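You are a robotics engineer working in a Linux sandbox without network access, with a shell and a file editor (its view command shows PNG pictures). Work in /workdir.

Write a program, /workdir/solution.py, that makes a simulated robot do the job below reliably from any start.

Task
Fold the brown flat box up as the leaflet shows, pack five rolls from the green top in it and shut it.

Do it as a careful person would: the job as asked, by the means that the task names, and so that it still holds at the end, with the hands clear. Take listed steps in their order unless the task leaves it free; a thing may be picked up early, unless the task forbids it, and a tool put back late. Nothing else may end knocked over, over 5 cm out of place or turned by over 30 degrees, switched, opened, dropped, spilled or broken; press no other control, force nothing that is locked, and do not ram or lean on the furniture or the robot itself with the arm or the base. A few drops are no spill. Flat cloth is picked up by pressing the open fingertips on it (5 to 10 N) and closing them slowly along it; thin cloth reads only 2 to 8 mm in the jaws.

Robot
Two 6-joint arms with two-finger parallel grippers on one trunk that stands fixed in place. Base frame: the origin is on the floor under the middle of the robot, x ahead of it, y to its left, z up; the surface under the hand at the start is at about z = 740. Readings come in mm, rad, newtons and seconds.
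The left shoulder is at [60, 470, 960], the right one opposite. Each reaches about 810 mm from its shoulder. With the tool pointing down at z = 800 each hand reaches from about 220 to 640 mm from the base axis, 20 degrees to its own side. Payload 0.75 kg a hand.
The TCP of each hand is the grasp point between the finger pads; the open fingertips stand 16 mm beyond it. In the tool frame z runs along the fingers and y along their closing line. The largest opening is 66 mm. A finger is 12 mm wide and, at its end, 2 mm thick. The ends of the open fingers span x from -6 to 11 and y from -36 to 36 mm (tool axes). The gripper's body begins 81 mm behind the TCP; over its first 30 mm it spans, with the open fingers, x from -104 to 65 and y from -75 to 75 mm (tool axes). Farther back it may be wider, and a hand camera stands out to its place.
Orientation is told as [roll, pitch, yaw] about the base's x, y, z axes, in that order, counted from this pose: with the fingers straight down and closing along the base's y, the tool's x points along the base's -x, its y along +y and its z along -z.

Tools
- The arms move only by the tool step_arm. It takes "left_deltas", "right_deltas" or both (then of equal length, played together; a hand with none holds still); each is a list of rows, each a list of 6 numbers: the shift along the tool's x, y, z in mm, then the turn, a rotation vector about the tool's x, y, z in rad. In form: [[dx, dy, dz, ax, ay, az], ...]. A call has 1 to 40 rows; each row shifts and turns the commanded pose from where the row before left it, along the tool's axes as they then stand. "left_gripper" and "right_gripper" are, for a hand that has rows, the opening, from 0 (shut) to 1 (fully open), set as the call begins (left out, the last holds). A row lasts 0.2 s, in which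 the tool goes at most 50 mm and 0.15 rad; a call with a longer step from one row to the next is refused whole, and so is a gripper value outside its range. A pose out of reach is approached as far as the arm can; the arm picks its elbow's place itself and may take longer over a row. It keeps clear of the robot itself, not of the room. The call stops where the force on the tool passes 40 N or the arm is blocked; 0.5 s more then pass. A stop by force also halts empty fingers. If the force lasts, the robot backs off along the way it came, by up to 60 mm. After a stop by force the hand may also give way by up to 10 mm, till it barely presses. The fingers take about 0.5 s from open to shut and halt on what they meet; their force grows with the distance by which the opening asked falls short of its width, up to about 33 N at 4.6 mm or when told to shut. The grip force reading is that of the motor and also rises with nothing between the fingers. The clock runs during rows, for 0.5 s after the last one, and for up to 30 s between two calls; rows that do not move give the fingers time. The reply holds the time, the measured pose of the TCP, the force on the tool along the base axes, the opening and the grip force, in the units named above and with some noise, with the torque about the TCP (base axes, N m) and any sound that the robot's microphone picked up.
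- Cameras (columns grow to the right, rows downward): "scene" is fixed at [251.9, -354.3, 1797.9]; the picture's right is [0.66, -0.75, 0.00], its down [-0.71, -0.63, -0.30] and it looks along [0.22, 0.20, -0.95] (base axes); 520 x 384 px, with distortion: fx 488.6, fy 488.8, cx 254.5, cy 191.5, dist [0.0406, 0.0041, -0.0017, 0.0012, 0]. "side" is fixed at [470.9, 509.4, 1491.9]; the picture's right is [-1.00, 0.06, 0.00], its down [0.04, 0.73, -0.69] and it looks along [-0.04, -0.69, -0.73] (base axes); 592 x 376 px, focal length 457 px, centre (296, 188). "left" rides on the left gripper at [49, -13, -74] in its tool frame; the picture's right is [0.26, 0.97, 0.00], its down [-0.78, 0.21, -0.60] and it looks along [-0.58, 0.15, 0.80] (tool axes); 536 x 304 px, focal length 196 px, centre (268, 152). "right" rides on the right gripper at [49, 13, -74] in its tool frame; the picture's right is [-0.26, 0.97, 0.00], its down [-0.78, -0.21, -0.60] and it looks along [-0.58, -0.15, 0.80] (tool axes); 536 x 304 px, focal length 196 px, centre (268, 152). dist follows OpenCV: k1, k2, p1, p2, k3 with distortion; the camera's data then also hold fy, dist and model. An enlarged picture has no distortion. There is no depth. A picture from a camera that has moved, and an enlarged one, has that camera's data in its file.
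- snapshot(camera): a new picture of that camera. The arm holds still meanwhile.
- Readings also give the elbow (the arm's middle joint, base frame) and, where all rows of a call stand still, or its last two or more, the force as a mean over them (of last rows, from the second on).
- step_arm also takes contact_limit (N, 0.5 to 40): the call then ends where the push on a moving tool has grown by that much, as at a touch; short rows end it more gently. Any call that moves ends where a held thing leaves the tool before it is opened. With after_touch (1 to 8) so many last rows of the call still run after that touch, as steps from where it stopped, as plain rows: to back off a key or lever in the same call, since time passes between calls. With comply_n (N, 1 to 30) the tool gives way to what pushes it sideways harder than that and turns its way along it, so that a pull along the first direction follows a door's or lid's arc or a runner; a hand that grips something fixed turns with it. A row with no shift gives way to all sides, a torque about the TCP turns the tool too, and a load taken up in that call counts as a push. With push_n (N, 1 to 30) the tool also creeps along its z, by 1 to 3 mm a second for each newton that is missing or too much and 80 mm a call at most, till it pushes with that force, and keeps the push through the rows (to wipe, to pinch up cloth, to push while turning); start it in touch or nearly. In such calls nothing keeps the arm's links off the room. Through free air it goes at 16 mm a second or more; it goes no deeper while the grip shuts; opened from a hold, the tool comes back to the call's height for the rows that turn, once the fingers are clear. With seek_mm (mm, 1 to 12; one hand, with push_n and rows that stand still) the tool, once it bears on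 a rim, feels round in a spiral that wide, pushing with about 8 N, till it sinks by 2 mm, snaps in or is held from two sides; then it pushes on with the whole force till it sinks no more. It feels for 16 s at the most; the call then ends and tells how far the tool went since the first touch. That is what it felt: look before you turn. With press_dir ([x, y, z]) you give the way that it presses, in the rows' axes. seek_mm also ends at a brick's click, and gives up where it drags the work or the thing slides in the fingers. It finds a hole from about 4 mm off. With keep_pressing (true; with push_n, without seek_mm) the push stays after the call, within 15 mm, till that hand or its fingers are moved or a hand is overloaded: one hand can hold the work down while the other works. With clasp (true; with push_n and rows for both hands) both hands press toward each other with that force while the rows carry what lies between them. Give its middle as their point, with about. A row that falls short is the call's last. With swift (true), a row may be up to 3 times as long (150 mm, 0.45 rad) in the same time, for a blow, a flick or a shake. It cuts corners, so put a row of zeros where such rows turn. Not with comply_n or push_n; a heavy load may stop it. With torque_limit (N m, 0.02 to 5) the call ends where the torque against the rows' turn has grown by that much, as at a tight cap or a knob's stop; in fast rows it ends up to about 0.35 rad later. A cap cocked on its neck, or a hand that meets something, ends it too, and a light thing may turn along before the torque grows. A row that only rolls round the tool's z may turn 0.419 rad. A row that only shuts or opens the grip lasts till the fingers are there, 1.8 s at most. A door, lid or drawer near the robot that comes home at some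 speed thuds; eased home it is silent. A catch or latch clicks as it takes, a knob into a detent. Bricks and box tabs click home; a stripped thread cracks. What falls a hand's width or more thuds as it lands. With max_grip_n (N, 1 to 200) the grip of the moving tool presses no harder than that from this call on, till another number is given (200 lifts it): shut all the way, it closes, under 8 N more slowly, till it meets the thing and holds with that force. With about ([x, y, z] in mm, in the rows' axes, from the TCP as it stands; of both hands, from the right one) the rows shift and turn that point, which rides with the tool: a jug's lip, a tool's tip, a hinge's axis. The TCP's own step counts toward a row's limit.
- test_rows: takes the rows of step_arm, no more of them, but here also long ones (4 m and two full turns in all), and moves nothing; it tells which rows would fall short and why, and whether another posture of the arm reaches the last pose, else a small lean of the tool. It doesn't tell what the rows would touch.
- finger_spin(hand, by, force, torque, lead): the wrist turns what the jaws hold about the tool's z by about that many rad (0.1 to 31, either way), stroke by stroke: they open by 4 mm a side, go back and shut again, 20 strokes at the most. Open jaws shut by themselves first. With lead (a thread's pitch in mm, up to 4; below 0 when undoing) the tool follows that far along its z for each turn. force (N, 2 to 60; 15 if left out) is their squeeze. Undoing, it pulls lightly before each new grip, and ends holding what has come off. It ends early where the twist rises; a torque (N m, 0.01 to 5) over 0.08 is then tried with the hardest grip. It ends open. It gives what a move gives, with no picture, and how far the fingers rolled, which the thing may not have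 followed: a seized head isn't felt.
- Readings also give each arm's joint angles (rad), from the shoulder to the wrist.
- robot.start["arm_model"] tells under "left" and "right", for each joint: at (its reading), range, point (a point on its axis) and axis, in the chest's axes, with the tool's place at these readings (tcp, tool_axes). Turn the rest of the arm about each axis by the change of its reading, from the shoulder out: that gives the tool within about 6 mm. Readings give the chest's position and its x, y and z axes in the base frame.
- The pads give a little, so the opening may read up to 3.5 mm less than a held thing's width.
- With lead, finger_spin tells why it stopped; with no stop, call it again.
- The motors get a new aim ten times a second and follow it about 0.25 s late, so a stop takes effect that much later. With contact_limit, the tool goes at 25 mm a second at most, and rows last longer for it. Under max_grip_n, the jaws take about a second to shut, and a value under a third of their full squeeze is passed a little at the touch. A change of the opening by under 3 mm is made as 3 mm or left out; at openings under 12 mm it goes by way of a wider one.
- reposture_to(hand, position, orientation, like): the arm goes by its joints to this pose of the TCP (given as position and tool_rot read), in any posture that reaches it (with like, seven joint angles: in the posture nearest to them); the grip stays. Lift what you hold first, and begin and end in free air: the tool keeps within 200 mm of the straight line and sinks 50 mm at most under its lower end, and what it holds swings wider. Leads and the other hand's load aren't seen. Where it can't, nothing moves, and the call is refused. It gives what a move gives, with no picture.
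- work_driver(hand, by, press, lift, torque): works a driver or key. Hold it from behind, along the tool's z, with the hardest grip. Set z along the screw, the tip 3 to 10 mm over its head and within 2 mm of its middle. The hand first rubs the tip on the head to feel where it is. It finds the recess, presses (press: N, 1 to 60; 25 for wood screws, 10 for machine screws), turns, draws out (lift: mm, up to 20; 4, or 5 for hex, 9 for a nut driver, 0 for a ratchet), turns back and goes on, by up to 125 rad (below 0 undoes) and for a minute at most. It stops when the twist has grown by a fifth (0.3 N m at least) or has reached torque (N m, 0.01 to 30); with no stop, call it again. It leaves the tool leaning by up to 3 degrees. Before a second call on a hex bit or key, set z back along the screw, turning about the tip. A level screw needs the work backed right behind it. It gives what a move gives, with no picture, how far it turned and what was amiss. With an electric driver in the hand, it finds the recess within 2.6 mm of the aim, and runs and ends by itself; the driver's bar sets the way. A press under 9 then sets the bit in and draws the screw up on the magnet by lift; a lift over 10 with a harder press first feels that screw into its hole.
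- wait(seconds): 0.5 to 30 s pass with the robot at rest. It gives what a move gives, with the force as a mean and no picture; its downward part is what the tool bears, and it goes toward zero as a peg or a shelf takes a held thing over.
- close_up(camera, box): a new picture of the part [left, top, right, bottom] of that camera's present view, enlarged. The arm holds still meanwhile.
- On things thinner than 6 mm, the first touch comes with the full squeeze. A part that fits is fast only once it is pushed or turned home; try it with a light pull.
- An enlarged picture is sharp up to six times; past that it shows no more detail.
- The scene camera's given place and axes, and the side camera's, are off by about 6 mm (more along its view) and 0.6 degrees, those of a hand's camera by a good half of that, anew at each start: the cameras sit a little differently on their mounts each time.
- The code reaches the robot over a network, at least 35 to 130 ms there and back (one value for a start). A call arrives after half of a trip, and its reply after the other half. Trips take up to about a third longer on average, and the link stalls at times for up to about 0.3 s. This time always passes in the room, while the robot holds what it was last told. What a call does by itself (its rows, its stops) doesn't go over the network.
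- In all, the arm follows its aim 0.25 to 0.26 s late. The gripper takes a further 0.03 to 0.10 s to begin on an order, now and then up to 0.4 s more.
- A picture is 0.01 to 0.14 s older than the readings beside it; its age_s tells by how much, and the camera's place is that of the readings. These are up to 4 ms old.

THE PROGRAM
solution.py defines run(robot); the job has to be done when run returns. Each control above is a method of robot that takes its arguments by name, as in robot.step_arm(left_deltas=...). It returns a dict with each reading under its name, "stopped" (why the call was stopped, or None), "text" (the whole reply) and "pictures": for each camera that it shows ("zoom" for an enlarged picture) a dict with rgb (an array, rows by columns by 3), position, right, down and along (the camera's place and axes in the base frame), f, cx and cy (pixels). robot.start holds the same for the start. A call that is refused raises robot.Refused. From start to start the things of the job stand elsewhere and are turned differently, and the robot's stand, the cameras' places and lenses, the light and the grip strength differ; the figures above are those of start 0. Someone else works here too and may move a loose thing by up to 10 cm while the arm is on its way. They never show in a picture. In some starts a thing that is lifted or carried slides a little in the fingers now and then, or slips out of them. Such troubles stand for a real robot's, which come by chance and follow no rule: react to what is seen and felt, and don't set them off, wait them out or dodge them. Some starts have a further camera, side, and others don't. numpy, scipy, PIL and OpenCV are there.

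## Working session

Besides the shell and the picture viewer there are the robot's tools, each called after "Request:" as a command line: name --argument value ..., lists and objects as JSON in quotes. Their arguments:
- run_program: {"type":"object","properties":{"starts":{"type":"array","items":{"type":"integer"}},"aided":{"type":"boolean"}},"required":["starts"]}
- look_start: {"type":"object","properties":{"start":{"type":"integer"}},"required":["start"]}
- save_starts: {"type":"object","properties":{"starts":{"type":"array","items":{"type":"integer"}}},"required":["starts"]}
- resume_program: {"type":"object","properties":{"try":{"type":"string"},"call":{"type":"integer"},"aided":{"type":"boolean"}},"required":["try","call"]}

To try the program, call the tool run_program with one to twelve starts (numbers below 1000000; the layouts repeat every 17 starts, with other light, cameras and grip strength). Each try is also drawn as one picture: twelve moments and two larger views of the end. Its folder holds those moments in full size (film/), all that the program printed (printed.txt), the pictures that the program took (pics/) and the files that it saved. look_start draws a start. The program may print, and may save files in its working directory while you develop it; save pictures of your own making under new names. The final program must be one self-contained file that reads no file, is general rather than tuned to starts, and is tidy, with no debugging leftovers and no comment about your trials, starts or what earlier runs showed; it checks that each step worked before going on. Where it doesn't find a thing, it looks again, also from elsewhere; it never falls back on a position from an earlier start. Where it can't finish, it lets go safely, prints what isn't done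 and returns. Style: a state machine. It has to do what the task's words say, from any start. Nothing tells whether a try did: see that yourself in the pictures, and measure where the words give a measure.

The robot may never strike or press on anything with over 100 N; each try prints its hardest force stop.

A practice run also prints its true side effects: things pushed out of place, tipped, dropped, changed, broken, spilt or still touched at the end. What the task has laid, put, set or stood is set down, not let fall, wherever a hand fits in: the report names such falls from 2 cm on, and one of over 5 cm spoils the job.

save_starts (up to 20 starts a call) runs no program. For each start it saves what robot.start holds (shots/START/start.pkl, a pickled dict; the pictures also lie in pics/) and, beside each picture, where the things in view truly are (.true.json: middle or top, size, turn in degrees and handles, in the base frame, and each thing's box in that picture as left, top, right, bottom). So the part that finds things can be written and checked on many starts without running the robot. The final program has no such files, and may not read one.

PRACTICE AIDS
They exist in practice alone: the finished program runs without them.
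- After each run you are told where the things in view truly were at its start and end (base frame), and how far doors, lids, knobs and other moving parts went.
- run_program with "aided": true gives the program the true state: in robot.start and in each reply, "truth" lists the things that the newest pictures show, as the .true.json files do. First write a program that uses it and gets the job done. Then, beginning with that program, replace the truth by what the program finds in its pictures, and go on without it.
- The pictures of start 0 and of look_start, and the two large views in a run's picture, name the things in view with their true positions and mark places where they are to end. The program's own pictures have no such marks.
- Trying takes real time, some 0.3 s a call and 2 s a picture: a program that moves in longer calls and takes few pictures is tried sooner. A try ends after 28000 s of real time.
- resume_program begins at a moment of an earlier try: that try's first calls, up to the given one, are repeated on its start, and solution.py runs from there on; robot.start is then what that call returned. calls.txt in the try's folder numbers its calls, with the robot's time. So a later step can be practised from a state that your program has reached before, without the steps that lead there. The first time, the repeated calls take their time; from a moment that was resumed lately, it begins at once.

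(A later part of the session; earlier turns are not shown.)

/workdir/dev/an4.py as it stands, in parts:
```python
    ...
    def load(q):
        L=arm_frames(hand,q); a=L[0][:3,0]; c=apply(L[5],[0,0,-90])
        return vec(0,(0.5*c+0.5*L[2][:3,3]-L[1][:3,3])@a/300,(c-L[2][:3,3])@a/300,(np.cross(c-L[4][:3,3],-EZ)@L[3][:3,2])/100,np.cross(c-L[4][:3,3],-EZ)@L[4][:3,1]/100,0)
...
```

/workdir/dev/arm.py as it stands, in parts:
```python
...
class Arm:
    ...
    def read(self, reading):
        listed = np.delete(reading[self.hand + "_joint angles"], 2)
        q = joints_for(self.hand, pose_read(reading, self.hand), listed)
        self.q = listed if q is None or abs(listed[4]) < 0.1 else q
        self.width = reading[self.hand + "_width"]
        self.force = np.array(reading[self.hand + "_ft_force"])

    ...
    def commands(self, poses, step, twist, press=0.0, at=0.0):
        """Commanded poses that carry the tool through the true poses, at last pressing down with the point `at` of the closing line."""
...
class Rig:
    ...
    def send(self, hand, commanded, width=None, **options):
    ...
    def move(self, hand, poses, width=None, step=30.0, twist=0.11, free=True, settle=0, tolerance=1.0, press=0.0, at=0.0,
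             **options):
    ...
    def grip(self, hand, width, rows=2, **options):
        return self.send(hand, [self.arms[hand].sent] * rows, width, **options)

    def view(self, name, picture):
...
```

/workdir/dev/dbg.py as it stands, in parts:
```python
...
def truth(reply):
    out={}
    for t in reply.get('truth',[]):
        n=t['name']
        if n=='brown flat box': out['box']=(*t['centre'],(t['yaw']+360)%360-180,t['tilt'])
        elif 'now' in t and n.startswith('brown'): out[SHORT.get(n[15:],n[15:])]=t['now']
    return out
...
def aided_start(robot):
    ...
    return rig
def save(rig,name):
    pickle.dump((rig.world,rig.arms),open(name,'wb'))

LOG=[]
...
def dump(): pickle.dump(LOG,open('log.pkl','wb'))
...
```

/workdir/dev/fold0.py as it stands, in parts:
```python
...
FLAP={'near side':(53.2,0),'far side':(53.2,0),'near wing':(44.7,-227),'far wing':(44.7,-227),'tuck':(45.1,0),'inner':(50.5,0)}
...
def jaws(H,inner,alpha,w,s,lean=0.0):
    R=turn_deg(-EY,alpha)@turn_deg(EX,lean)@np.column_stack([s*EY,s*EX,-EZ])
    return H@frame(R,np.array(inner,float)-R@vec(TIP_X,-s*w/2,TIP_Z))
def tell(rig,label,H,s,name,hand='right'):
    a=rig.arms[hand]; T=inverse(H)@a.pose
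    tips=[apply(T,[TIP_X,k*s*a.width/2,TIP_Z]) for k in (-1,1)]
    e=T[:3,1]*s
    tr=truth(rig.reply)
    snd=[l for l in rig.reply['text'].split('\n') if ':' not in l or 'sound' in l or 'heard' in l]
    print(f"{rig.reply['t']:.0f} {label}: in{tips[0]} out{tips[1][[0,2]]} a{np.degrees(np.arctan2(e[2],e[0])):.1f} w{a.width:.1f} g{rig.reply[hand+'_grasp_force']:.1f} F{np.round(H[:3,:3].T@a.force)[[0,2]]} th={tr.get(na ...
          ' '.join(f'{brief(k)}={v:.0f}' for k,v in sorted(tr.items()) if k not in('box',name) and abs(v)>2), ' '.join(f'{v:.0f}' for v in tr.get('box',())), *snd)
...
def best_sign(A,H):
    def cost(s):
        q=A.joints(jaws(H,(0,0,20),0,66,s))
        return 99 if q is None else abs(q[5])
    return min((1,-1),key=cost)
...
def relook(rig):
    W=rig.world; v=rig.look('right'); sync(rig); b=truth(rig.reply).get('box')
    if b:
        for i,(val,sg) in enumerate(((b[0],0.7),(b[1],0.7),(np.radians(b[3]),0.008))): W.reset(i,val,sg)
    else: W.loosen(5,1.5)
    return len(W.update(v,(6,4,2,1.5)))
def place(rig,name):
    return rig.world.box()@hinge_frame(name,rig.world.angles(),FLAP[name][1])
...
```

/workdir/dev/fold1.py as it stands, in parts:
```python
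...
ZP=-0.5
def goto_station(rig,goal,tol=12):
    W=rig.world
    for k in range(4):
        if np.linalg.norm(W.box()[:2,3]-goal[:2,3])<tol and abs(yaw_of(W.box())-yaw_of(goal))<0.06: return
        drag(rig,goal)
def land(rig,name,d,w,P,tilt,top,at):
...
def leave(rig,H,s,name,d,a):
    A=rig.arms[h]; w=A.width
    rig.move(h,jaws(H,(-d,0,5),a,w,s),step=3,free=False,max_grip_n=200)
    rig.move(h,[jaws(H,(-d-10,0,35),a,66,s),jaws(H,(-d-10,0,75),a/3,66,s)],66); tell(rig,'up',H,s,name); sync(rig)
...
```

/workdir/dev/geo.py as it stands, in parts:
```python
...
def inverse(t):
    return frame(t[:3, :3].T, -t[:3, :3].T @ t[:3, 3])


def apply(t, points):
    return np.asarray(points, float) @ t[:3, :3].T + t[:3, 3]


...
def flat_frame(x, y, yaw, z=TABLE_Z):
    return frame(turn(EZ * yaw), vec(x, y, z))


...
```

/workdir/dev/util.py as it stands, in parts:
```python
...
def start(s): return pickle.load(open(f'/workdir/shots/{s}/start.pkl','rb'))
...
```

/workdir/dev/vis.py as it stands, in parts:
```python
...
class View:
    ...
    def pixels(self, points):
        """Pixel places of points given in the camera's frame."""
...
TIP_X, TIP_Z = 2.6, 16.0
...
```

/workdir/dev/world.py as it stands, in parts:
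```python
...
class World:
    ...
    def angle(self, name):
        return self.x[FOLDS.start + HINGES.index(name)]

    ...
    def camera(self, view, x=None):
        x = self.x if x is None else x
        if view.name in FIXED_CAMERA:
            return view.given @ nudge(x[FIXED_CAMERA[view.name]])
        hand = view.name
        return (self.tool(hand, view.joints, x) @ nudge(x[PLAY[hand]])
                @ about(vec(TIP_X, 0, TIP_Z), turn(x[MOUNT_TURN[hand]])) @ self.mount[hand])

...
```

```bash
cd /workdir; ls; ls runs | tail -20; ls tmp | head -50; cat dev/build.py; cat last.sh; cat dev/k.py dev/util.py dev/mont.py
```

```text
dev
last.sh
pics
runs
shots
solution.py
start0
tmp
002_start4
003_start15
004_start14
005_start14
006_start14
007_start14
008_start8
009_start8
010_start2
011_start2
012_start2
013_start2
014_start2
a.png
b.png
blank.png
cal14.pkl
m.png
m1.png
m2.png
import sys,re
out=[]
for f in sys.argv[1:]:
    s=open('/workdir/dev/'+f+'.py').read()
    s=re.sub(r'^from \w+ import \*\n','',s,flags=re.M)
    out.append(s.strip('\n')+'\n')
open('/workdir/solution.py','w').write('\n\n'.join(out))
#!/bin/bash
ls -d /workdir/runs/* | sort | tail -${1:-1}
from geo import *
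import pickle,sys,subprocess
np.set_printoptions(linewidth=200,suppress=True,precision=3)
L=[]
for d in sys.argv[1:]: L+=pickle.load(open(f'/workdir/runs/{d}/log.pkl','rb'))
L=[l for l in L if l['hand']=='right' and l['cmd'] is not None]
tau=np.array([-jacobian('right',l['q']).T@np.r_[l['F'],l['T']*1e3]/1e3 for l in L]); dq=np.array([l['cmd']-l['q'] for l in L])
for j in range(6):
    g=np.array([np.linalg.norm(apply(arm_frames('right',l['q'])[-1],vec(0,0,-90))[:2]-SHOULDER['right'][:2]) for l in L])/1e3
    A=np.c_[dq[:,j],np.ones(len(L)),g]; c=np.linalg.lstsq(A,tau[:,j],rcond=None)[0]
    print(j,c,'rms',np.std(A@c-tau[:,j]),'range',tau[:,j].min(),tau[:,j].max())
import json,glob,pickle
from geo import *
def truth_box(things):
    th={t['name']:t for t in things if t['name'].startswith('brown')}
    b=th.get('brown flat box')
    if b is None: return None
    yaw=np.radians(b['yaw']+180)
    return flat_frame(b['centre'][0],b['centre'][1],yaw)
def start_truth(s):
    th=[]
    for f in sorted(glob.glob(f'/workdir/shots/{s}/pics/*.true.json')): th+=json.load(open(f))['things']
    rolls=sorted({tuple(t['centre']) for t in th if t['name']=='roll'})
    return truth_box(th),np.array(rolls)
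def start(s): return pickle.load(open(f'/workdir/shots/{s}/start.pkl','rb'))
def load(p):
    c=json.load(open(p+'.json')); c={k:(np.array(v) if isinstance(v,list) else v) for k,v in c.items()}
    c['rgb']=np.ascontiguousarray(cv2.imread(p+'.png')[:,:,::-1]); return c
import sys,cv2,numpy as np
def mont(files,out,cols=2,w=780,gain=1.0):
    ims=[]
    for f in files:
        im=cv2.imread(f) if isinstance(f,str) else f
        h=int(round(im.shape[0]*w/im.shape[1]))
        im=cv2.resize(im,(w,h),interpolation=cv2.INTER_CUBIC if w>im.shape[1] else cv2.INTER_AREA)
        if gain!=1: im=(255*(im/255.)**(1/gain)).astype(np.uint8)
        if isinstance(f,str): cv2.putText(im,f.split('/')[-1][:-4],(4,16),0,0.55,(0,255,255),1,cv2.LINE_AA)
        ims.append(im)
    rows=[]
    for i in range(0,len(ims),cols):
        r=ims[i:i+cols]; H=max(x.shape[0] for x in r)
        r=[np.pad(x,((0,H-x.shape[0]),(0,0),(0,0))) for x in r]
        while len(r)<cols: r.append(r[0]*0)
        rows.append(np.hstack(r))
    cv2.imwrite(out,np.vstack(rows))
if __name__=='__main__':
    mont(sys.argv[4:],'/workdir/tmp/m.png',int(sys.argv[1]),int(sys.argv[2]),float(sys.argv[3]))
```

View /workdir/start0/pics/000_scene.png

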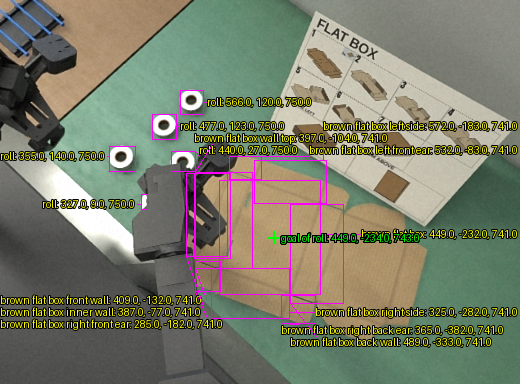

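```bash
cd /workdir; python3 - <<'E'
import json
d=json.load(open('shots/2/pics/000_scene.true.json'))
for k,v in d.items():
    if k!='things': print(k,v)
for t in d['things']:
    t=dict(t); t.pop('box',None); print(json.dumps(t))
E
ls runs/002_start4 runs/002_start4/pics; cat runs/014_start2/printed.txt | cut -c1-220 | head -80
```

```text
time_s 0.0
{"name": "brown flat box", "centre": [435.0, -249.0, 741.0], "size": [213.0, 163.0, 3.0], "yaw": 179.0, "tilt": 0, "foot_top_z": [740.0, 743.0]}
{"name": "roll", "centre": [347.0, 76.0, 750.0], "size": [54.0, 53.0, 20.0], "yaw": -33.0, "tilt": 0, "foot_top_z": [740.0, 760.0]}
{"name": "brown flat box inside", "top": [435.0, -250.0, 743.0], "size": [186.0, 126.0], "yaw": 179.0}
{"name": "roll", "centre": [310.0, -24.0, 750.0], "size": [54.0, 53.0, 20.0], "yaw": -65.0, "tilt": 0, "foot_top_z": [740.0, 760.0]}
{"name": "roll", "centre": [440.0, -20.0, 750.0], "size": [54.0, 53.0, 20.0], "yaw": 10.0, "tilt": 0, "foot_top_z": [740.0, 760.0]}
{"name": "roll", "centre": [447.0, 82.0, 750.0], "size": [54.0, 53.0, 20.0], "yaw": 29.0, "tilt": 0, "foot_top_z": [740.0, 760.0]}
{"name": "roll", "centre": [556.0, 22.0, 750.0], "size": [54.0, 53.0, 20.0], "yaw": 82.0, "tilt": 0, "foot_top_z": [740.0, 760.0]}
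{"name": "brown flat box right side", "centre": [302.0, -246.0, 741.0], "moves": "turns", "axis": [0.02, 1.0, 0.0], "pivot": [329.0, -247.0, 741.0], "now": 0.0, "shut_open": [90.0, 0.0]}
{"name": "brown flat box front wall", "centre": [437.0, -140.0, 741.0], "moves": "turns", "axis": [1.0, -0.02, 0.0], "pivot": [437.0, -167.0, 741.0], "now": -0.0, "shut_open": [90.0, 0.0]}
{"name": "brown flat box back wall", "centre": [433.0, -357.0, 741.0], "moves": "turns", "axis": [-1.0, 0.02, 0.0], "pivot": [434.0, -330.0, 741.0], "now": -0.0, "shut_open": [90.0, 0.0]}
{"name": "brown flat box right front ear", "centre": [304.0, -139.0, 741.0], "handles": [[309.0, -116.0, 741.0]], "moves": "turns", "axis": [1.0, -0.02, 0.0], "pivot": [303.0, -168.0, 741.0], "now": -0.0, "shut_open": [90.0, 0.0]}
{"name": "brown flat box wall top", "centre": [438.0, -111.0, 741.0], "moves": "turns", "axis": [1.0, -0.02, 0.0], "pivot": [438.0, -114.0, 741.0], "now": -0.0, "shut_open": [90.0, 0.0]}
{"name": "brown flat box right back ear", "centre": [300.0, -354.0, 741.0], "handles": [[304.0, -376.0, 741.0]], "moves": "turns", "axis": [-1.0, 0.02, 0.0], "pivot": [300.0, -324.0, 741.0], "now": 0.0, "shut_open": [90.0, 0.0]}
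{"name": "brown flat box inner wall", "centre": [438.0, -81.0, 741.0], "handles": [[439.0, -63.0, 741.0]], "moves": "turns", "axis": [1.0, -0.02, 0.0], "pivot": [438.0, -107.0, 741.0], "now": -0.0, "shut_open": [90.0, 0.0]}
{"name": "brown flat box left side", "centre": [568.0, -251.0, 741.0], "moves": "turns", "axis": [-0.02, -1.0, 0.0], "pivot": [542.0, -251.0, 741.0], "now": 0.0, "shut_open": [90.0, 0.0]}
{"name": "brown flat box left front ear", "centre": [570.0, -144.0, 741.0], "handles": [[560.0, -121.0, 741.0]], "moves": "turns", "axis": [1.0, -0.02, 0.0], "pivot": [570.0, -173.0, 741.0], "now": -0.0, "shut_open": [90.0, 0.0]}
runs/002_start4:
box_a.png
box_all.png
box_b.png
box_c.png
box_d.png
calls.txt
film
film.png
leaf_a.png
leaf_all.png
leaf_b.png
leaf_c.png
leaf_d.png
pics
printed.txt
solution.py

runs/002_start4/pics:
000_left.json
000_left.png
000_right.json
000_right.png
000_scene.json
000_scene.png
000_side.json
000_side.png
001_zoom.json
001_zoom.png
002_zoom.json
002_zoom.png
003_zoom.json
003_zoom.png
004_zoom.json
004_zoom.png
005_zoom.json
005_zoom.png
007_scene.json
007_scene.png
008_zoom.json
008_zoom.png
009_zoom.json
009_zoom.png
010_zoom.json
010_zoom.png
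011_zoom.json
011_zoom.png
012_zoom.json
012_zoom.png
scene 308
right 222
170 [-0.1  1.2 -1.2 -0.7  2.2 -1. ] [ 434.2 -249.3   -0. ] (np.float64(1.8129491875196169), 0.5205706344568235)
91 [-0.1  1.2 -1.2 -0.7  2.3 -1. ] [ 434.  -249.4   -0. ] (np.float64(0.9082400656482528), 0.513548430298221)
110 [-0.1  1.  -1.  -0.7  2.2 -0.7] [ 433.6 -249.4   -0. ] (np.float64(0.9511133216345665), 0.21402907242040015)
dragged [ 430.8 -335.6] -1.9217385608157378 goal [ 425. -370.] 0.0
dragged [ 428.6 -360.4] -1.407803035222554 goal [ 425. -370.] 0.0
LEVER far side 0 9
37 down: in[-8.  -0.  -2.7] out[58.  -5.2] a-2.1 w66.1 g0.1 F[10. 20.] th=0.1  429 -360 741 -1 0
43 grip: in[-6.  -0.1 -2.6] out[53.2 -5. ] a-2.3 w59.3 g4.8 F[ 1. 22.] th=0.1  430 -360 741 -1 0
44 t4: in[-9.1  0.2 -1.8] out[48.6  2.4] a4.2 w57.8 g5.3 F[17.  6.] th=7.2  426 -360 741 -1 0
46 t14: in[-11.3   0.6  -1.3] out[36.4  9.7] a13.0 w49.0 g0.1 F[5. 7.] th=0.1  423 -360 741 -2 0
49 up: in[-20.9   1.5  73.5] out[45.  78.9] a4.7 w66.1 g0.1 F[-14.   1.] th=0.1  422 -360 741 -1 0
LEVER far side 0.1 9
56 down: in[-10.    1.1  -2.1] out[55.7 -4.8] a-2.3 w65.7 g0.1 F[ 3. 18.] th=0.1  423 -360 741 -1 0
61 grip: in[-8.3  1.1 -2.2] out[53.6 -4.7] a-2.3 w61.9 g6.0 F[-4. 19.] th=0.1  424 -360 741 -1 0
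62 t4: in[-9.1  0.9 -1.2] out[52.4  3.3] a4.2 w61.6 g4.8 F[16.  5.] th=7.8  423 -360 741 -2 0
64 t14: in[-9.6  1.5 -0.6] out[42.2 11.6] a13.2 w53.2 g0.1 F[14.  6.] th=0.0  421 -360 741 -2 0
67 up: in[-19.2   1.   75.5] out[46.3 81. ] a4.8 w65.7 g0.1 F[-14.   0.] th=0.0  419 -360 741 -2 0
LEVER far side 0.0 9
74 down: in[-8.6 -1.  -2. ] out[56.8 -4.7] a-2.4 w65.4 g0.0 F[ 3. 16.] th=0.0  419 -360 741 -2 0
79 grip: in[-6.3 -1.1 -2.3] out[54.1 -4.7] a-2.3 w60.4 g6.0 F[ 4. 19.] th=0.1  421 -360 741 -2 0
80 t4: in[-8.5 -0.6 -1.2] out[51.1  2.9] a3.9 w59.7 g4.3 F[17.  5.] th=7.3  419 -359 741 -2 0
82 t14: in[-10.5   0.4  -0.6] out[37.2 10.5] a13.2 w49.0 g0.1 F[7. 7.] th=0.0  415 -358 741 -2 0
85 up: in[-18.9   0.9  77.3] out[46.9 82.9] a4.9 w66.1 g0.1 F[-13.   1.] th=0.0  414 -358 742 -2 0
LEVER far side 0.0 9
92 down: in[-6.8  1.4 -2. ] out[59.3 -4.4] a-2.0 w66.1 g0.1 F[-4. 16.] th=0.0  414 -358 741 -2 0
97 grip: in[-4.7  1.4 -1.7] out[54.2 -4.1] a-2.3 w58.9 g4.1 F[-5. 18.] th=0.1  417 -358 741 -2 0
99 t4: in[-8.1  1.4 -1.1] out[49.1  3.1] a4.2 w57.4 g5.5 F[16.  6.] th=7.2  412 -358 741 -2 0
101 t14: in[-11.3   1.3  -0.5] out[36.4 10.8] a13.2 w49.0 g0.0 F[9. 8.] th=0.0  408 -357 741 -2 0
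104 up: in[-19.4  -0.4  75.8] out[46.4 81.8] a5.2 w66.1 g0.1 F[-13.   0.] th=0.0  406 -357 742 -2 0
LEVER far side 0.0 9
110 down: in[-6.5  0.1 -1.5] out[59.6 -3.5] a-1.8 w66.1 g0.0 F[-2. 14.] th=0.0  406 -357 741 -2 0
116 grip: in[-3.7  0.4 -1.8] out[54.3 -4. ] a-2.2 w58.1 g6.8 F[-4. 20.] th=0.1  409 -357 741 -2 0
118 t4: in[-8.2  0.7 -1.1] out[49.   3.5] a4.6 w57.4 g6.4 F[16.  7.] th=7.4  403 -357 741 -2 0
120 t14: in[-10.6   1.4  -0.5] out[35.6 10.4] a13.2 w47.5 g0.1 F[9. 8.] th=0.1  400 -356 741 -2 0
122 up: in[-18.3   0.3  76.4] out[47.1 82.1] a5.0 w65.7 g0.0 F[-12.   1.] th=0.1  399 -356 742 -2 0
LEVER far side 0.1 9
129 down: in[-10.1   0.1  -1.9] out[55.5 -4.4] a-2.1 w65.7 g0.1 F[ 2. 20.] th=0.1  399 -356 741 -2 0
134 grip: in[-8.9 -0.1 -1.8] out[53.3 -4.3] a-2.3 w62.3 g7.6 F[-1. 20.] th=0.1  400 -356 741 -2 0
135 t4: in[-8.8  0.3 -0.8] out[52.9  3.9] a4.4 w61.9 g7.1 F[16.  7.] th=8.0  400 -356 741 -2 0
137 t14: in[-11.5   0.9  -0.3] out[38.5 11.5] a13.3 w51.3 g0.1 F[ 9. 11.] th=0.1  397 -356 741 -2 0
140 up: in[-18.7   0.4  77.3] out[46.5 83.1] a5.1 w65.4 g0.0 F[-12.   1.] th=0.1  396 -356 742 -2 0
LEVER far side 0.1 9
146 down: in[-9.8  1.  -1.7] out[55.5 -4.2] a-2.1 w65.4 g0.0 F[ 2. 22.] th=0.1  396 -356 741 -2 0
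152 grip: in[-8.7  1.  -1.7] out[53.1 -4.1] a-2.3 w61.9 g7.2 F[ 2. 22.] th=0.1  397 -356 741 -2 0
153 t4: in[-8.7  1.3 -0.8] out[52.7  3.9] a4.4 w61.6 g6.1 F[16.  6.] th=8.0  397 -356 741 -2 0
155 t14: in[-11.7   1.2  -0.3] out[40.4 12.2] a13.5 w53.6 g0.0 F[10.  9.] th=0.1  394 -356 741 -3 0
158 up: in[-18.4   1.7  76.1] out[47.1 81.8] a5.0 w65.7 g0.0 F[-12.  -0.] th=0.1  393 -356 741 -2 0
dragged [ 420.2 -365.4] -1.8432895609965854 goal [ 425. -370.] 0.0
LEVER near side 0.2 9
176 down: in[-7.8  0.2 -0.2] out[57.8 -2.9] a-2.3 w65.7 g0.2 F[-5. 27.] th=0.2  420 -365 741 -2 0
182 grip: in[-6.6  0.1  0.1] out[53.8 -2.7] a-2.6 w60.4 g5.6 F[-4. 23.] th=0.1  418 -365 741 -2 0
183 t4: in[-6.5  0.5 -0.1] out[53.3  4.4] a4.3 w60.0 g4.6 F[11. 22.] th=8.1  418 -365 741 -2 0
185 t14: in[-6.5  0.8 -0.2] out[50.9 14.6] a14.4 w59.3 g6.6 F[15. 23.] th=19.8  418 -365 741 -2 0
187 t25: in[-7.1  1.5 -0.2] out[45.9 24.5] a25.1 w58.5 g5.1 F[17. 26.] th=32.1  419 -365 741 -2 0
188 t36: in[-8.7  1.7 -0.4] out[37.7 32.7] a35.5 w57.0 g4.8 F[20. 29.] th=44.1  421 -364 741 -1 0
190 t47: in[-11.2   1.9  -1.2] out[27.7 39. ] a45.9 w55.9 g6.4 F[20. 31.] th=55.1  423 -363 741 0 0
193 up: in[-21.   -1.4  73.5] out[42.5 91.8] a16.1 w66.1 g0.0 F[-10.  -4.] th=28.9 back=-2 414 -362 872 -1 37
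SQUEEZE near side 28.9 17.892230128862245
200 down: in[-17.6   0.8  -0.2] out[48.1  2.1] a2.0 w65.7 g0.1 F[-4. 27.] th=29.2  408 -362 742 0 0
201 a10 t43 w62: in[-17.1   1.    0.1] out[43.1 11. ] a10.2 w61.2 g0.1 F[10. 21.] th=29.2  407 -362 742 0 0
202 a20 t57 w59: in[-17.6   1.6  -0.3] out[38.5 20.1] a20.0 w59.7 g0.0 F[16. 26.] th=29.2  407 -362 742 0 0
203 a30 t70 w56: in[-16.6   1.8  -0.3] out[28.9 25.7] a29.7 w52.4 g0.1 F[16. 26.] th=29.2  406 -362 742 0 0
205 a39 t83 w52: in[-17.2   2.1  -0.6] out[22.9 31.4] a38.6 w51.3 g0.3 F[21. 32.] th=29.2  407 -362 741 0 0
206 a47 t93 w48: in[-17.9   2.4  -1.5] out[12.9 30.6] a46.2 w44.5 g0.0 F[20. 28.] th=29.2  408 -361 741 0 0
207 a47 t130 w17: in[-17.3   3.6  -1.7] out[-8.5  7.7] a46.5 w12.9 g0.0 F[22. 31.] th=29.2  407 -361 742 1 0
210 up: in[-27.3  -0.4  74.2] out[35.8 92.2] a16.0 w65.7 g0.5 F[-9. -4.] th=29.1 back=-2 400 -362 871 -1 33
SQUEEZE near side 29.1 17.992269645693618
Traceback (most recent call last):
  File "solution.py", line 862, in run
    fold(rig,name)
    ~~~~^^^^^^^^^^
  File "solution.py", line 854, in fold
    stage(rig,name)
    ~~~~~^^^^^^^^^^
  File "solution.py", line 829, in stage
    H,s=land(rig,name,d,w,P,2,top,0.5)
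        ~~~~^^^^^^^^^^^^^^^^^^^^^^^^^^
  File "solution.py", line 800, in land
```

```bash
cd /workdir; python3 dev/mont.py 2 760 1.0 runs/002_start4/leaf_a.png runs/002_start4/leaf_b.png runs/002_start4/leaf_c.png runs/002_start4/leaf_d.png; python3 -c "
import cv2; print(cv2.imread('/workdir/tmp/m.png').shape)"
```

```text
(1126, 1520, 3)
```

View /workdir/tmp/m.png

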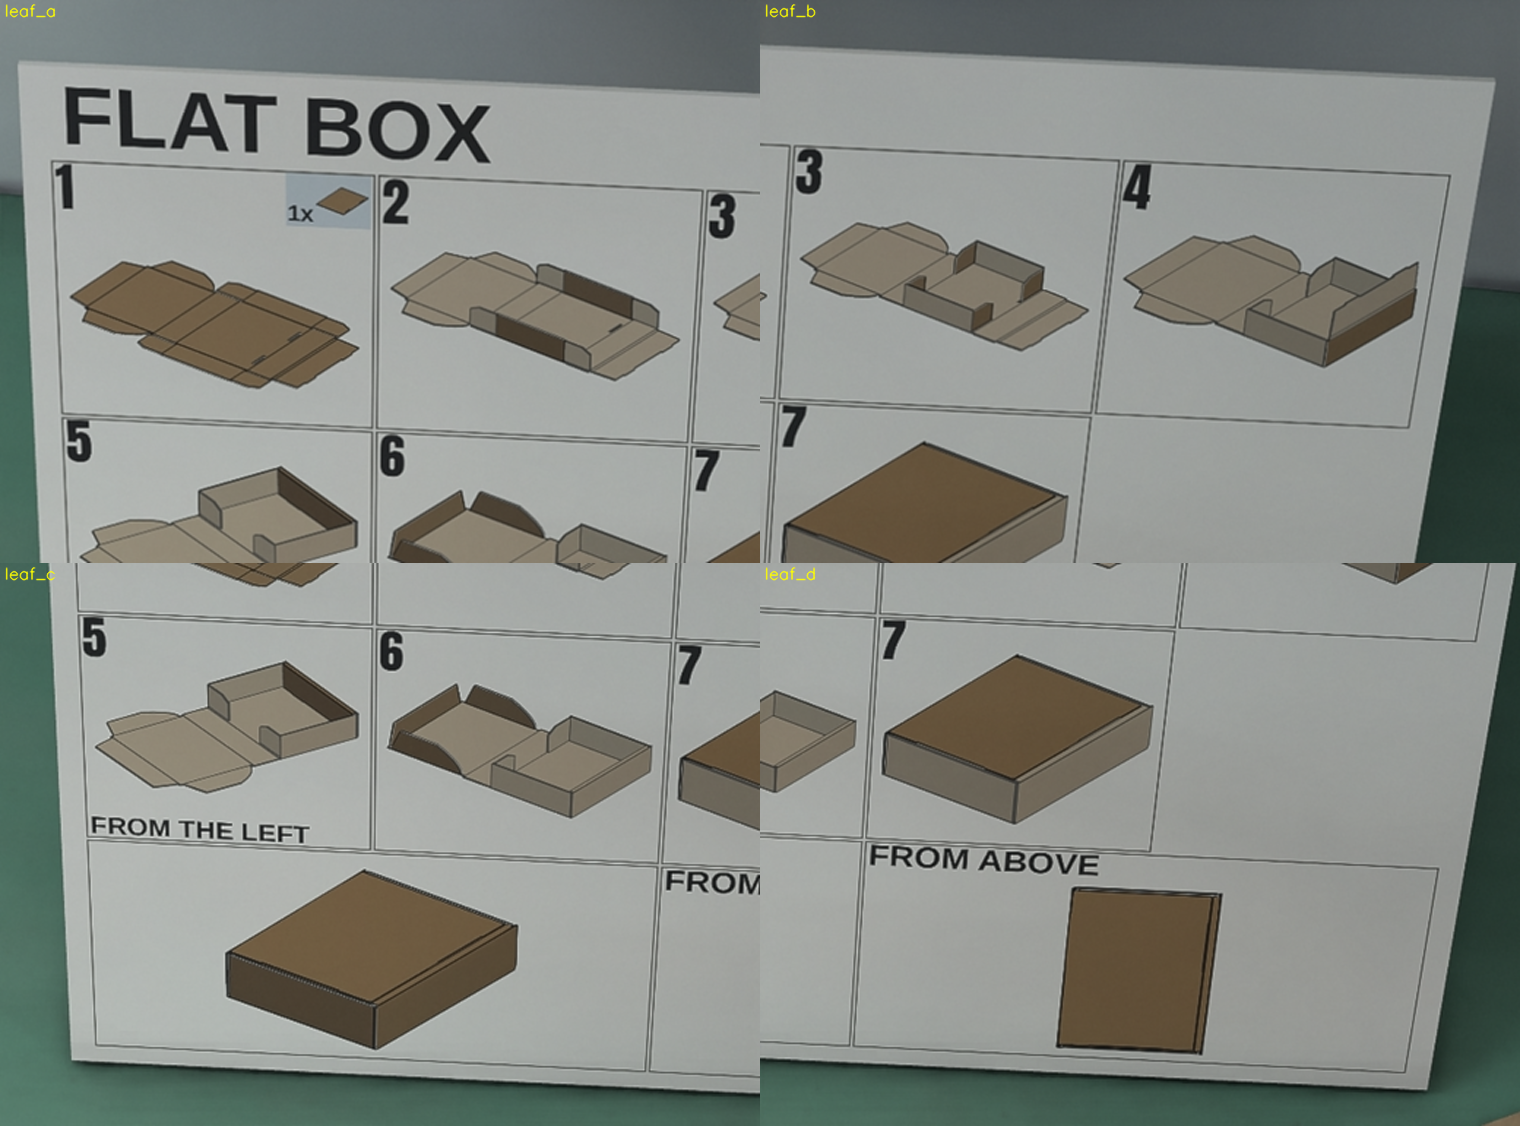

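```bash
cd /workdir/dev; python3 - <<'E'
s=open('dbg.py').read()
s=s.replace("""def save(rig,name):
    pickle.dump((rig.world,rig.arms),open(name,'wb'))
""","""def tip_shot(rig,name,s,hand='right',half=40):
    a=rig.arms[hand]; v=rig.view(hand,rig.robot.start['pictures'][hand]); v.pose=rig.world.camera(v)
    c=v.pixels(apply(inverse(rig.world.mount[hand]),[TIP_X,s*a.width/2,TIP_Z]))
    r=rig.robot.close_up(camera=hand,box=[int(c[0]-half),int(c[1]-half*.6),int(c[0]+half),int(c[1]+half*.6)])
    cv2.imwrite(name+'.png',r['pictures']['zoom']['rgb'][:,:,::-1])
""")
open('dbg.py','w').write(s)
E
cat > e8.py <<'E'
from fold1 import *
def attempt(rig,name,tag,d=9,tilt=-2.4,P=14,G=7,P2=14,steps=(1,4,6,8,10,14),pics=False,at=0.25):
    A=rig.arms[h]; L=FLAP[name][0]; w=min(L+d+3,66)
    print('TRY',tag,name,d,tilt,P,G,P2)
    H,s=land(rig,name,d,w,P,tilt,30,at)
    rig.grip(h,w-20,rows=1,max_grip_n=G); tell(rig,'grip',H,s,name)
    if pics: tip_shot(rig,f'{tag}_g',s)
    w0=A.width; ok=True
    for a in steps:
        rig.move(h,jaws(H,(-d+2,0,ZP),a,w0,s),twist=0.04,step=5,press=P2,at=-s*w0/2); tell(rig,f't{a}',H,s,name)
        if pics: tip_shot(rig,f'{tag}_t{a:02d}',s)
        if A.width<w0-6: ok=False; break
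    leave(rig,H,s,name,d,a)
    return ok
def run(robot):
  try:
    rig=aided_start(robot); W=rig.world
    goto_station(rig,flat_frame(425,-370,0))
    n='far side'
    for tag,kw in (('a',dict(pics=True)),('b',dict(G=10)),('c',dict(tilt=-3.0,at=0.1)),('d',dict(P2=20))):
        attempt(rig,n,tag,**kw)
        if W.angle(n)>1: break
  finally:
    dump(); print(' '*2600)
E
python3 build.py geo vis rob0 world arm dbg fold0 fold1 e8
```

```text
(no output)
```

Request:
run_program --starts '[2]' --aided true

```text
start 2: the program ran to its end; ended at 52 s after 42 calls; force stops 0; side effects: none; picture: runs/015_start2/film.png
truly, at the start (base frame, mm): brown flat box middle [435.0, -249.0, 741.0], turned 179.0 degrees; roll middle [347.0, 76.0, 750.0], turned -33.0 degrees; brown flat box inside top [435.0, -250.0, 743.0], turned 179.0 degrees; roll middle [310.0, -24.0, 750.0], turned -65.0 degrees; roll middle [440.0, -20.0, 750.0], turned 10.0 degrees; roll middle [447.0, 82.0, 750.0], turned 29.0 degrees; roll middle [556.0, 22.0, 750.0], turned 82.0 degrees; brown flat box right side middle [302.0, -246.0, 741.0], turned to 0.0 degrees (shut 90.0, open 0.0); brown flat box front wall middle [437.0, -140.0, 741.0], turned to -0.0 degrees (shut 90.0, open 0.0); brown flat box back wall middle [433.0, -357.0, 741.0], turned to -0.0 degrees (shut 90.0, open 0.0); brown flat box right front ear middle [304.0, -139.0, 741.0], turned to -0.0 degrees (shut 90.0, open 0.0); brown flat box wall top middle [438.0, -111.0, 741.0], turned to -0.0 degrees (shut 90.0, open 0.0); brown flat box right back ear middle [300.0, -354.0, 741.0], turned to 0.0 degrees (shut 90.0, open 0.0); brown flat box inner wall middle [438.0, -81.0, 741.0], turned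 to -0.0 degrees (shut 90.0, open 0.0); brown flat box left side middle [568.0, -251.0, 741.0], turned to 0.0 degrees (shut 90.0, open 0.0); brown flat box left front ear middle [570.0, -144.0, 741.0], turned to -0.0 degrees (shut 90.0, open 0.0)
truly, at the end (base frame, mm): brown flat box middle [416.0, -362.0, 741.0], turned 180.0 degrees; roll middle [347.0, 76.0, 750.0], turned -33.0 degrees; brown flat box inside top [416.0, -364.0, 743.0], turned 180.0 degrees; roll middle [310.0, -24.0, 750.0], turned -65.0 degrees; roll middle [440.0, -20.0, 750.0], turned 10.0 degrees; roll middle [447.0, 82.0, 750.0], turned 29.0 degrees; roll middle [556.0, 22.0, 750.0], turned 82.0 degrees; brown flat box left side middle [549.0, -363.0, 742.0], turned to 1.1 degrees (shut 90.0, open 0.0); brown flat box left front ear middle [549.0, -255.0, 742.0], turned to -0.0 degrees (shut 90.0, open 0.0); brown flat box left back ear middle [549.0, -470.0, 742.0], turned to 0.2 degrees (shut 90.0, open 0.0); brown flat box front wall middle [416.0, -254.0, 742.0], turned to 0.0 degrees (shut 90.0, open 0.0); brown flat box back wall middle [416.0, -470.0, 741.0], turned to 0.0 degrees (shut 90.0, open 0.0); brown flat box wall top middle [417.0, -224.0, 742.0], turned to 0.0 degrees (shut 90.0, open 0.0); brown flat box inner wall middle [417.0, -195.0, 742.0], turned to 0.0 degrees (shut 90.0, open 0.0); brown flat box left lid wing middle [538.0, -577.0, 742.0], turned to 0.1 degrees (shut 90.0, open 0.0); box leaflet middle [791.0, -272.0, 873.0], turned -90.0 degrees
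truly, parts that move: brown flat box right side turns from 90 (shut) to 0 (open) degrees: 0 at the start, 0 to 0.2 on the way, 0.2 at the end; brown flat box front wall turns from 90 (shut) to 0 (open) degrees: -0 at the start, -0 to 0.2 on the way, 0 at the end; brown flat box back wall turns from 90 (shut) to 0 (open) degrees: -0 at the start, -0 to 0.1 on the way, 0 at the end; brown flat box right front ear turns from 90 (shut) to 0 (open) degrees: -0 at the start, -0 to -0 on the way, -0 at the end; brown flat box wall top turns from 90 (shut) to 0 (open) degrees: -0 at the start, -0 to -0 on the way, 0 at the end; brown flat box right back ear turns from 90 (shut) to 0 (open) degrees: 0 at the start, 0 to 0.2 on the way, 0.2 at the end; brown flat box inner wall turns from 90 (shut) to 0 (open) degrees: -0 at the start, -0 to -0 on the way, 0 at the end; brown flat box left side turns from 90 (shut) to 0 (open) degrees: 0 at the start, 0 to 17 on the way, 1.1 at the end
```

```bash
cd /workdir; d=$(./last.sh); cut -c1-200 $d/printed.txt | tail -n +6 | grep -v '^ *$'; python3 dev/mont.py 3 500 1.6 $d/a_*.png
```

```text
dragged [ 430.8 -336.6] -1.2837755553052248 goal [ 425. -370.] 0.0
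dragged [ 428.6 -361.5] -1.1278196869436297 goal [ 425. -370.] 0.0
TRY a far side 9 -2.4 14 7 14
38 down: in[-7.8  1.1 -2.7] out[58.2 -4.9] a-1.9 w66.1 g0.0 F[11. 18.] th=0.2  429 -361 741 -1 0
43 grip: in[-6.4  1.1 -2.8] out[52.9 -5.1] a-2.2 w59.3 g7.2 F[ 8. 21.] th=0.3  430 -361 741 -1 0
44 t1: in[-6.6  1.1 -2. ] out[52.2 -0.6] a1.4 w58.9 g6.4 F[18.  5.] th=4.4  430 -362 741 -1 0
45 t4: in[-6.8  1.2 -1.5] out[51.9  3. ] a4.4 w58.9 g6.2 F[16.  6.] th=7.8  430 -362 741 -1 0
46 t6: in[-7.7  1.1 -1.6] out[50.5  4.4] a5.9 w58.5 g5.6 F[17.  7.] th=9.5  428 -362 741 -1 0
47 t8: in[-9.   0.8 -1.5] out[49.   6.4] a7.7 w58.5 g4.9 F[16.  6.] th=11.4  427 -362 741 -1 0
48 t10: in[-9.1  1.  -1.4] out[48.6  8.4] a9.6 w58.5 g4.3 F[16.  7.] th=13.4  427 -362 741 -1 0
50 t14: in[-9.7  1.2 -1. ] out[46.9 12.4] a13.3 w58.1 g5.9 F[16.  5.] th=17.0  426 -362 741 -1 0
52 up: in[-20.3   1.5  73.4] out[45.2 79. ] a4.9 w65.7 g0.1 F[-14.   0.] th=1.1  416 -362 741 0 0
```

View /workdir/tmp/m.png

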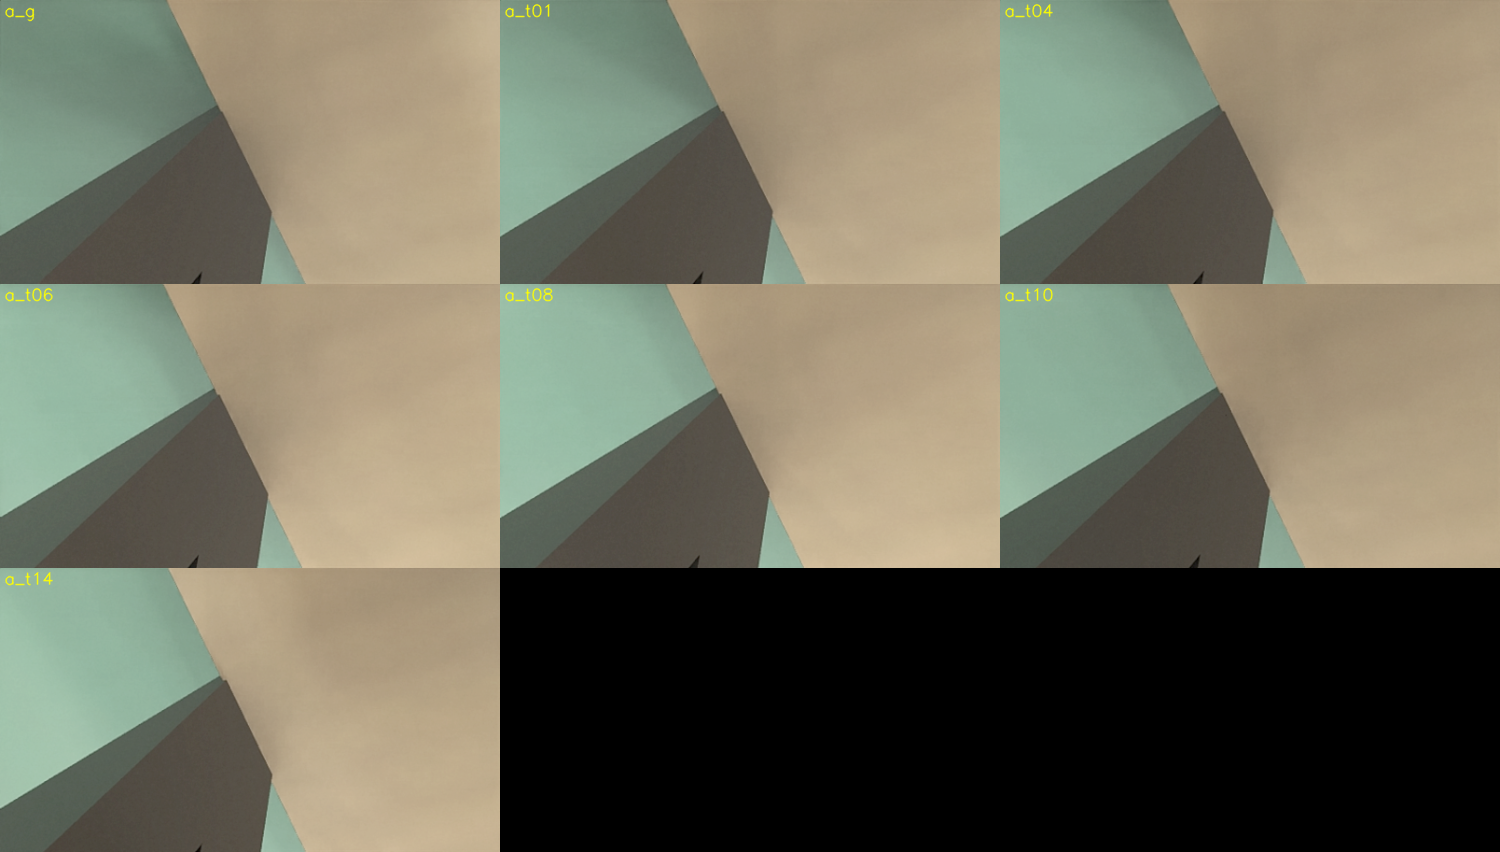

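```bash
cd /workdir/dev; cat > e9.py <<'E'
from fold1 import *
def run(robot):
  try:
    rig=aided_start(robot); W=rig.world; A=rig.arms[h]
    goto_station(rig,flat_frame(425,-370,0))
    name='near side'
    for a,P in ((30,8),(30,14),(30,20),(40,8),(40,14),(46,8),(46,12),(40,20),(46,16),(46,20),(46,26)):
        H=place(rig,name); s=best_sign(A,H); d=25; w=58
        rig.move(h,jaws(H,(-d,0,40),0,w,s),w); relook(rig); H=place(rig,name)
        rig.move(h,jaws(H,(-d,0,6),5,w,s),step=15,settle=1)
        rig.send(h,A.commands([jaws(H,(-d,0,ZP+0.5),5,w,s)],4,0.1)+A.commands([jaws(H,(-d,0,ZP),5,w,s)],0.3,0.1,P,-s*w/2)); tell(rig,f'down {a} {P}',H,s,name)
        rig.move(h,jaws(H,(-d,0,ZP),a,w,s),twist=0.07,step=6,press=P,at=-s*w/2); tell(rig,f'roll',H,s,name)
        if a==46: tip_shot(rig,f'p{a}_{P:02d}',-s)
        rig.move(h,jaws(H,(-d,0,15),a,w,s),step=4,free=False); tell(rig,f'up',H,s,name)
        if truth(rig.reply)['box'][2]>744:
            print('STUCK'); tip_shot(rig,f'stuck',-s); break
  finally:
    dump(); print(' '*2600)
E
python3 build.py geo vis rob0 world arm dbg fold0 fold1 e9
```

```text
(no output)
```

Request:
run_program --starts '[2]' --aided true

```text
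start 2: the program ran to its end; ended at 96 s after 72 calls; force stops 0; side effects: band box is still touched; picture: runs/016_start2/film.png
truly, at the start (base frame, mm): brown flat box middle [435.0, -249.0, 741.0], turned 179.0 degrees; roll middle [347.0, 76.0, 750.0], turned -33.0 degrees; brown flat box inside top [435.0, -250.0, 743.0], turned 179.0 degrees; roll middle [310.0, -24.0, 750.0], turned -65.0 degrees; roll middle [440.0, -20.0, 750.0], turned 10.0 degrees; roll middle [447.0, 82.0, 750.0], turned 29.0 degrees; roll middle [556.0, 22.0, 750.0], turned 82.0 degrees; brown flat box right side middle [302.0, -246.0, 741.0], turned to 0.0 degrees (shut 90.0, open 0.0); brown flat box front wall middle [437.0, -140.0, 741.0], turned to -0.0 degrees (shut 90.0, open 0.0); brown flat box back wall middle [433.0, -357.0, 741.0], turned to -0.0 degrees (shut 90.0, open 0.0); brown flat box right front ear middle [304.0, -139.0, 741.0], turned to -0.0 degrees (shut 90.0, open 0.0); brown flat box wall top middle [438.0, -111.0, 741.0], turned to -0.0 degrees (shut 90.0, open 0.0); brown flat box right back ear middle [300.0, -354.0, 741.0], turned to 0.0 degrees (shut 90.0, open 0.0); brown flat box inner wall middle [438.0, -81.0, 741.0], turned to -0.0 degrees (shut 90.0, open 0.0); brown flat box left side middle [568.0, -251.0, 741.0], turned to 0.0 degrees (shut 90.0, open 0.0); brown flat box left front ear middle [570.0, -144.0, 741.0], turned to -0.0 degrees (shut 90.0, open 0.0)
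truly, at the end (base frame, mm): brown flat box middle [435.0, -371.0, 761.0], turned 178.0 degrees; roll middle [347.0, 76.0, 750.0], turned -33.0 degrees; brown flat box inside top [435.0, -372.0, 763.0], turned 178.0 degrees; roll middle [310.0, -24.0, 750.0], turned -65.0 degrees; roll middle [440.0, -20.0, 750.0], turned 10.0 degrees; roll middle [447.0, 82.0, 750.0], turned 29.0 degrees; roll middle [556.0, 22.0, 750.0], turned 82.0 degrees; brown flat box right side middle [302.0, -365.0, 752.0], turned to 0.2 degrees (shut 90.0, open 0.0); brown flat box right front ear middle [307.0, -258.0, 752.0], turned to 0.4 degrees (shut 90.0, open 0.0); brown flat box right back ear middle [298.0, -473.0, 752.0], turned to 0.2 degrees (shut 90.0, open 0.0); brown flat box front wall middle [439.0, -262.0, 761.0], turned to 0.3 degrees (shut 90.0, open 0.0); brown flat box back wall middle [431.0, -479.0, 761.0], turned to -2.3 degrees (shut 90.0, open 0.0); brown flat box wall top middle [440.0, -233.0, 761.0], turned to 0.0 degrees (shut 90.0, open 0.0); brown flat box inner wall middle [442.0, -203.0, 761.0], turned to 0.0 degrees (shut 90.0, open 0.0); brown flat box left side middle [568.0, -376.0, 771.0], turned to 0.1 degrees (shut 90.0, open 0.0); brown flat box right lid wing middle [305.0, -580.0, 746.0], turned to 0.1 degrees (shut 90.0, open 0.0)
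truly, parts that move: brown flat box right side turns from 90 (shut) to 0 (open) degrees: 0 at the start, 0 to 0.2 on the way, 0.2 at the end; brown flat box front wall turns from 90 (shut) to 0 (open) degrees: -0 at the start, -0 to 0.3 on the way, 0.3 at the end; brown flat box back wall turns from 90 (shut) to 0 (open) degrees: -0 at the start, -2.4 to 0.1 on the way, -2.3 at the end; brown flat box right front ear turns from 90 (shut) to 0 (open) degrees: -0 at the start, -0 to 0.4 on the way, 0.4 at the end; brown flat box wall top turns from 90 (shut) to 0 (open) degrees: -0 at the start, -0 to -0 on the way, 0 at the end; brown flat box right back ear turns from 90 (shut) to 0 (open) degrees: 0 at the start, 0 to 0.2 on the way, 0.2 at the end; brown flat box inner wall turns from 90 (shut) to 0 (open) degrees: -0 at the start, -0 to -0 on the way, 0 at the end; brown flat box left side turns from 90 (shut) to 0 (open) degrees: 0 at the start, 0 to 0.1 on the way, 0.1 at the end
```

```bash
cd /workdir; d=$(./last.sh); cut -c1-200 $d/printed.txt | tail -n +8 | grep -v '^ *$'; python3 dev/mont.py 3 500 1.6 $(ls $d/p46*.png $d/stuck.png 2>/dev/null); head -30 $d/calls.txt | cut -c1-150
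```

```text
dragged [ 429.7 -366.4] -1.4094954321167235 goal [ 425. -370.] 0.0
39 down 30 8: in[-27.8  -2.1  -0.8] out[29.8  4.1] a4.9 w57.8 g0.0 F[ 1. 13.] th=0.2  430 -366 741 -1 0
41 roll: in[-27.4  -0.8  -1.2] out[22.4 26.5] a29.2 w57.0 g0.0 F[10. 14.] th=0.2  430 -366 741 -1 0
42 up: in[-26.7  -0.2  14.9] out[23.7 43.7] a29.8 w58.1 g0.0 F[-9. -7.] th=0.2  429 -366 741 -1 0
48 down 30 14: in[-26.9  -1.   -0.7] out[31.   4.1] a4.7 w58.1 g0.4 F[ 3. 14.] th=0.2  429 -366 741 -1 0
50 roll: in[-26.7   0.4  -1.4] out[22.5 25.9] a29.0 w56.2 g0.1 F[12. 19.] th=0.2  429 -366 741 -1 0
51 up: in[-25.9   0.2  14. ] out[24.5 42.9] a29.8 w58.1 g0.1 F[-7. -6.] th=0.2  431 -367 742 -1 0
56 down 30 20: in[-26.5  -1.2  -1. ] out[31.4  4.1] a5.0 w58.1 g0.1 F[-3. 20.] th=0.2  431 -367 741 -1 0
57 roll: in[-26.3  -0.1  -1.8] out[22.5 24.6] a28.4 w55.5 g0.0 F[14. 26.] th=0.2  431 -367 741 -1 0
59 up: in[-24.3   2.4  14.1] out[26.  43.1] a29.9 w58.1 g0.1 F[-2. -8.] th=0.2  432 -368 742 -1 0
64 down 40 8: in[-24.9  -0.2  -0.7] out[32.7  4.1] a4.8 w57.8 g0.0 F[-4. 19.] th=0.2  432 -368 741 -1 0
66 roll: in[-24.7   1.2  -1.6] out[18.4 34. ] a39.6 w55.9 g0.1 F[16. 19.] th=0.2  433 -368 741 -1 0
68 up: in[-24.2   2.5  13.1] out[20.3 50.4] a40.0 w58.1 g0.1 F[-10.  -7.] th=0.2  434 -368 742 -1 0
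72 down 40 14: in[-26.8  -0.2  -0.9] out[30.8  4. ] a4.8 w57.8 g0.0 F[ 2. 20.] th=0.2  434 -368 741 -1 0
75 roll: in[-26.1   1.6  -1.7] out[17.  32.6] a38.6 w55.1 g0.0 F[15. 24.] th=0.2  434 -368 741 -1 0
76 up: in[-24.5   2.4  13.9] out[20.  51.2] a40.0 w58.1 g0.0 F[-9. -8.] th=0.2  435 -369 741 -1 0
82 down 46 8: in[-26.3  -1.8  -0.7] out[31.3  4.2] a4.8 w57.8 g0.1 F[ 0. 12.] th=0.2  435 -369 741 -1 0
84 roll: in[-26.1  -0.1  -1.5] out[13.6 38.2] a45.0 w56.2 g0.1 F[15. 16.] th=0.2  435 -369 741 -1 0
86 up: in[-25.5   1.5  14.2] out[15.1 55.7] a45.6 w58.1 g0.1 F[-12.  -8.] th=0.2  436 -370 741 -1 0
92 down 46 12: in[-26.3  -0.4  -0.9] out[31.2  4.3] a5.1 w57.8 g0.0 F[ 5. 16.] th=0.2  436 -369 741 -1 0
94 roll: in[-26.    1.3  -2.3] out[13.  36.6] a44.9 w55.1 g0.1 F[16. 22.] th=0.2  436 -369 741 -1 0
96 up: in[-25.1   1.   12.4] out[15.4 54. ] a45.8 w58.1 g0.4 F[-11.  -8.] th=0.2 back=-2 435 -371 761 -2 4
STUCK
1 2.9 s step_arm
2 6.0 s step_arm
3 6.1 s snapshot
4 8.8 s step_arm
5 8.9 s snapshot
6 11.9 s step_arm
7 12.0 s snapshot
8 15.7 s step_arm
9 15.7 s snapshot
10 17.2 s step_arm
11 21.4 s step_arm
12 21.4 s snapshot
13 22.4 s step_arm
14 22.5 s snapshot
15 24.0 s step_arm
16 26.9 s step_arm
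17 27.0 s snapshot
18 27.9 s step_arm
19 27.9 s snapshot
20 29.4 s step_arm
21 31.9 s step_arm
22 32.0 s snapshot
23 35.6 s step_arm
24 35.7 s snapshot
25 37.0 s step_arm
26 37.8 s step_arm
27 39.2 s step_arm
28 41.1 s step_arm
29 42.5 s step_arm
30 44.1 s step_arm
```

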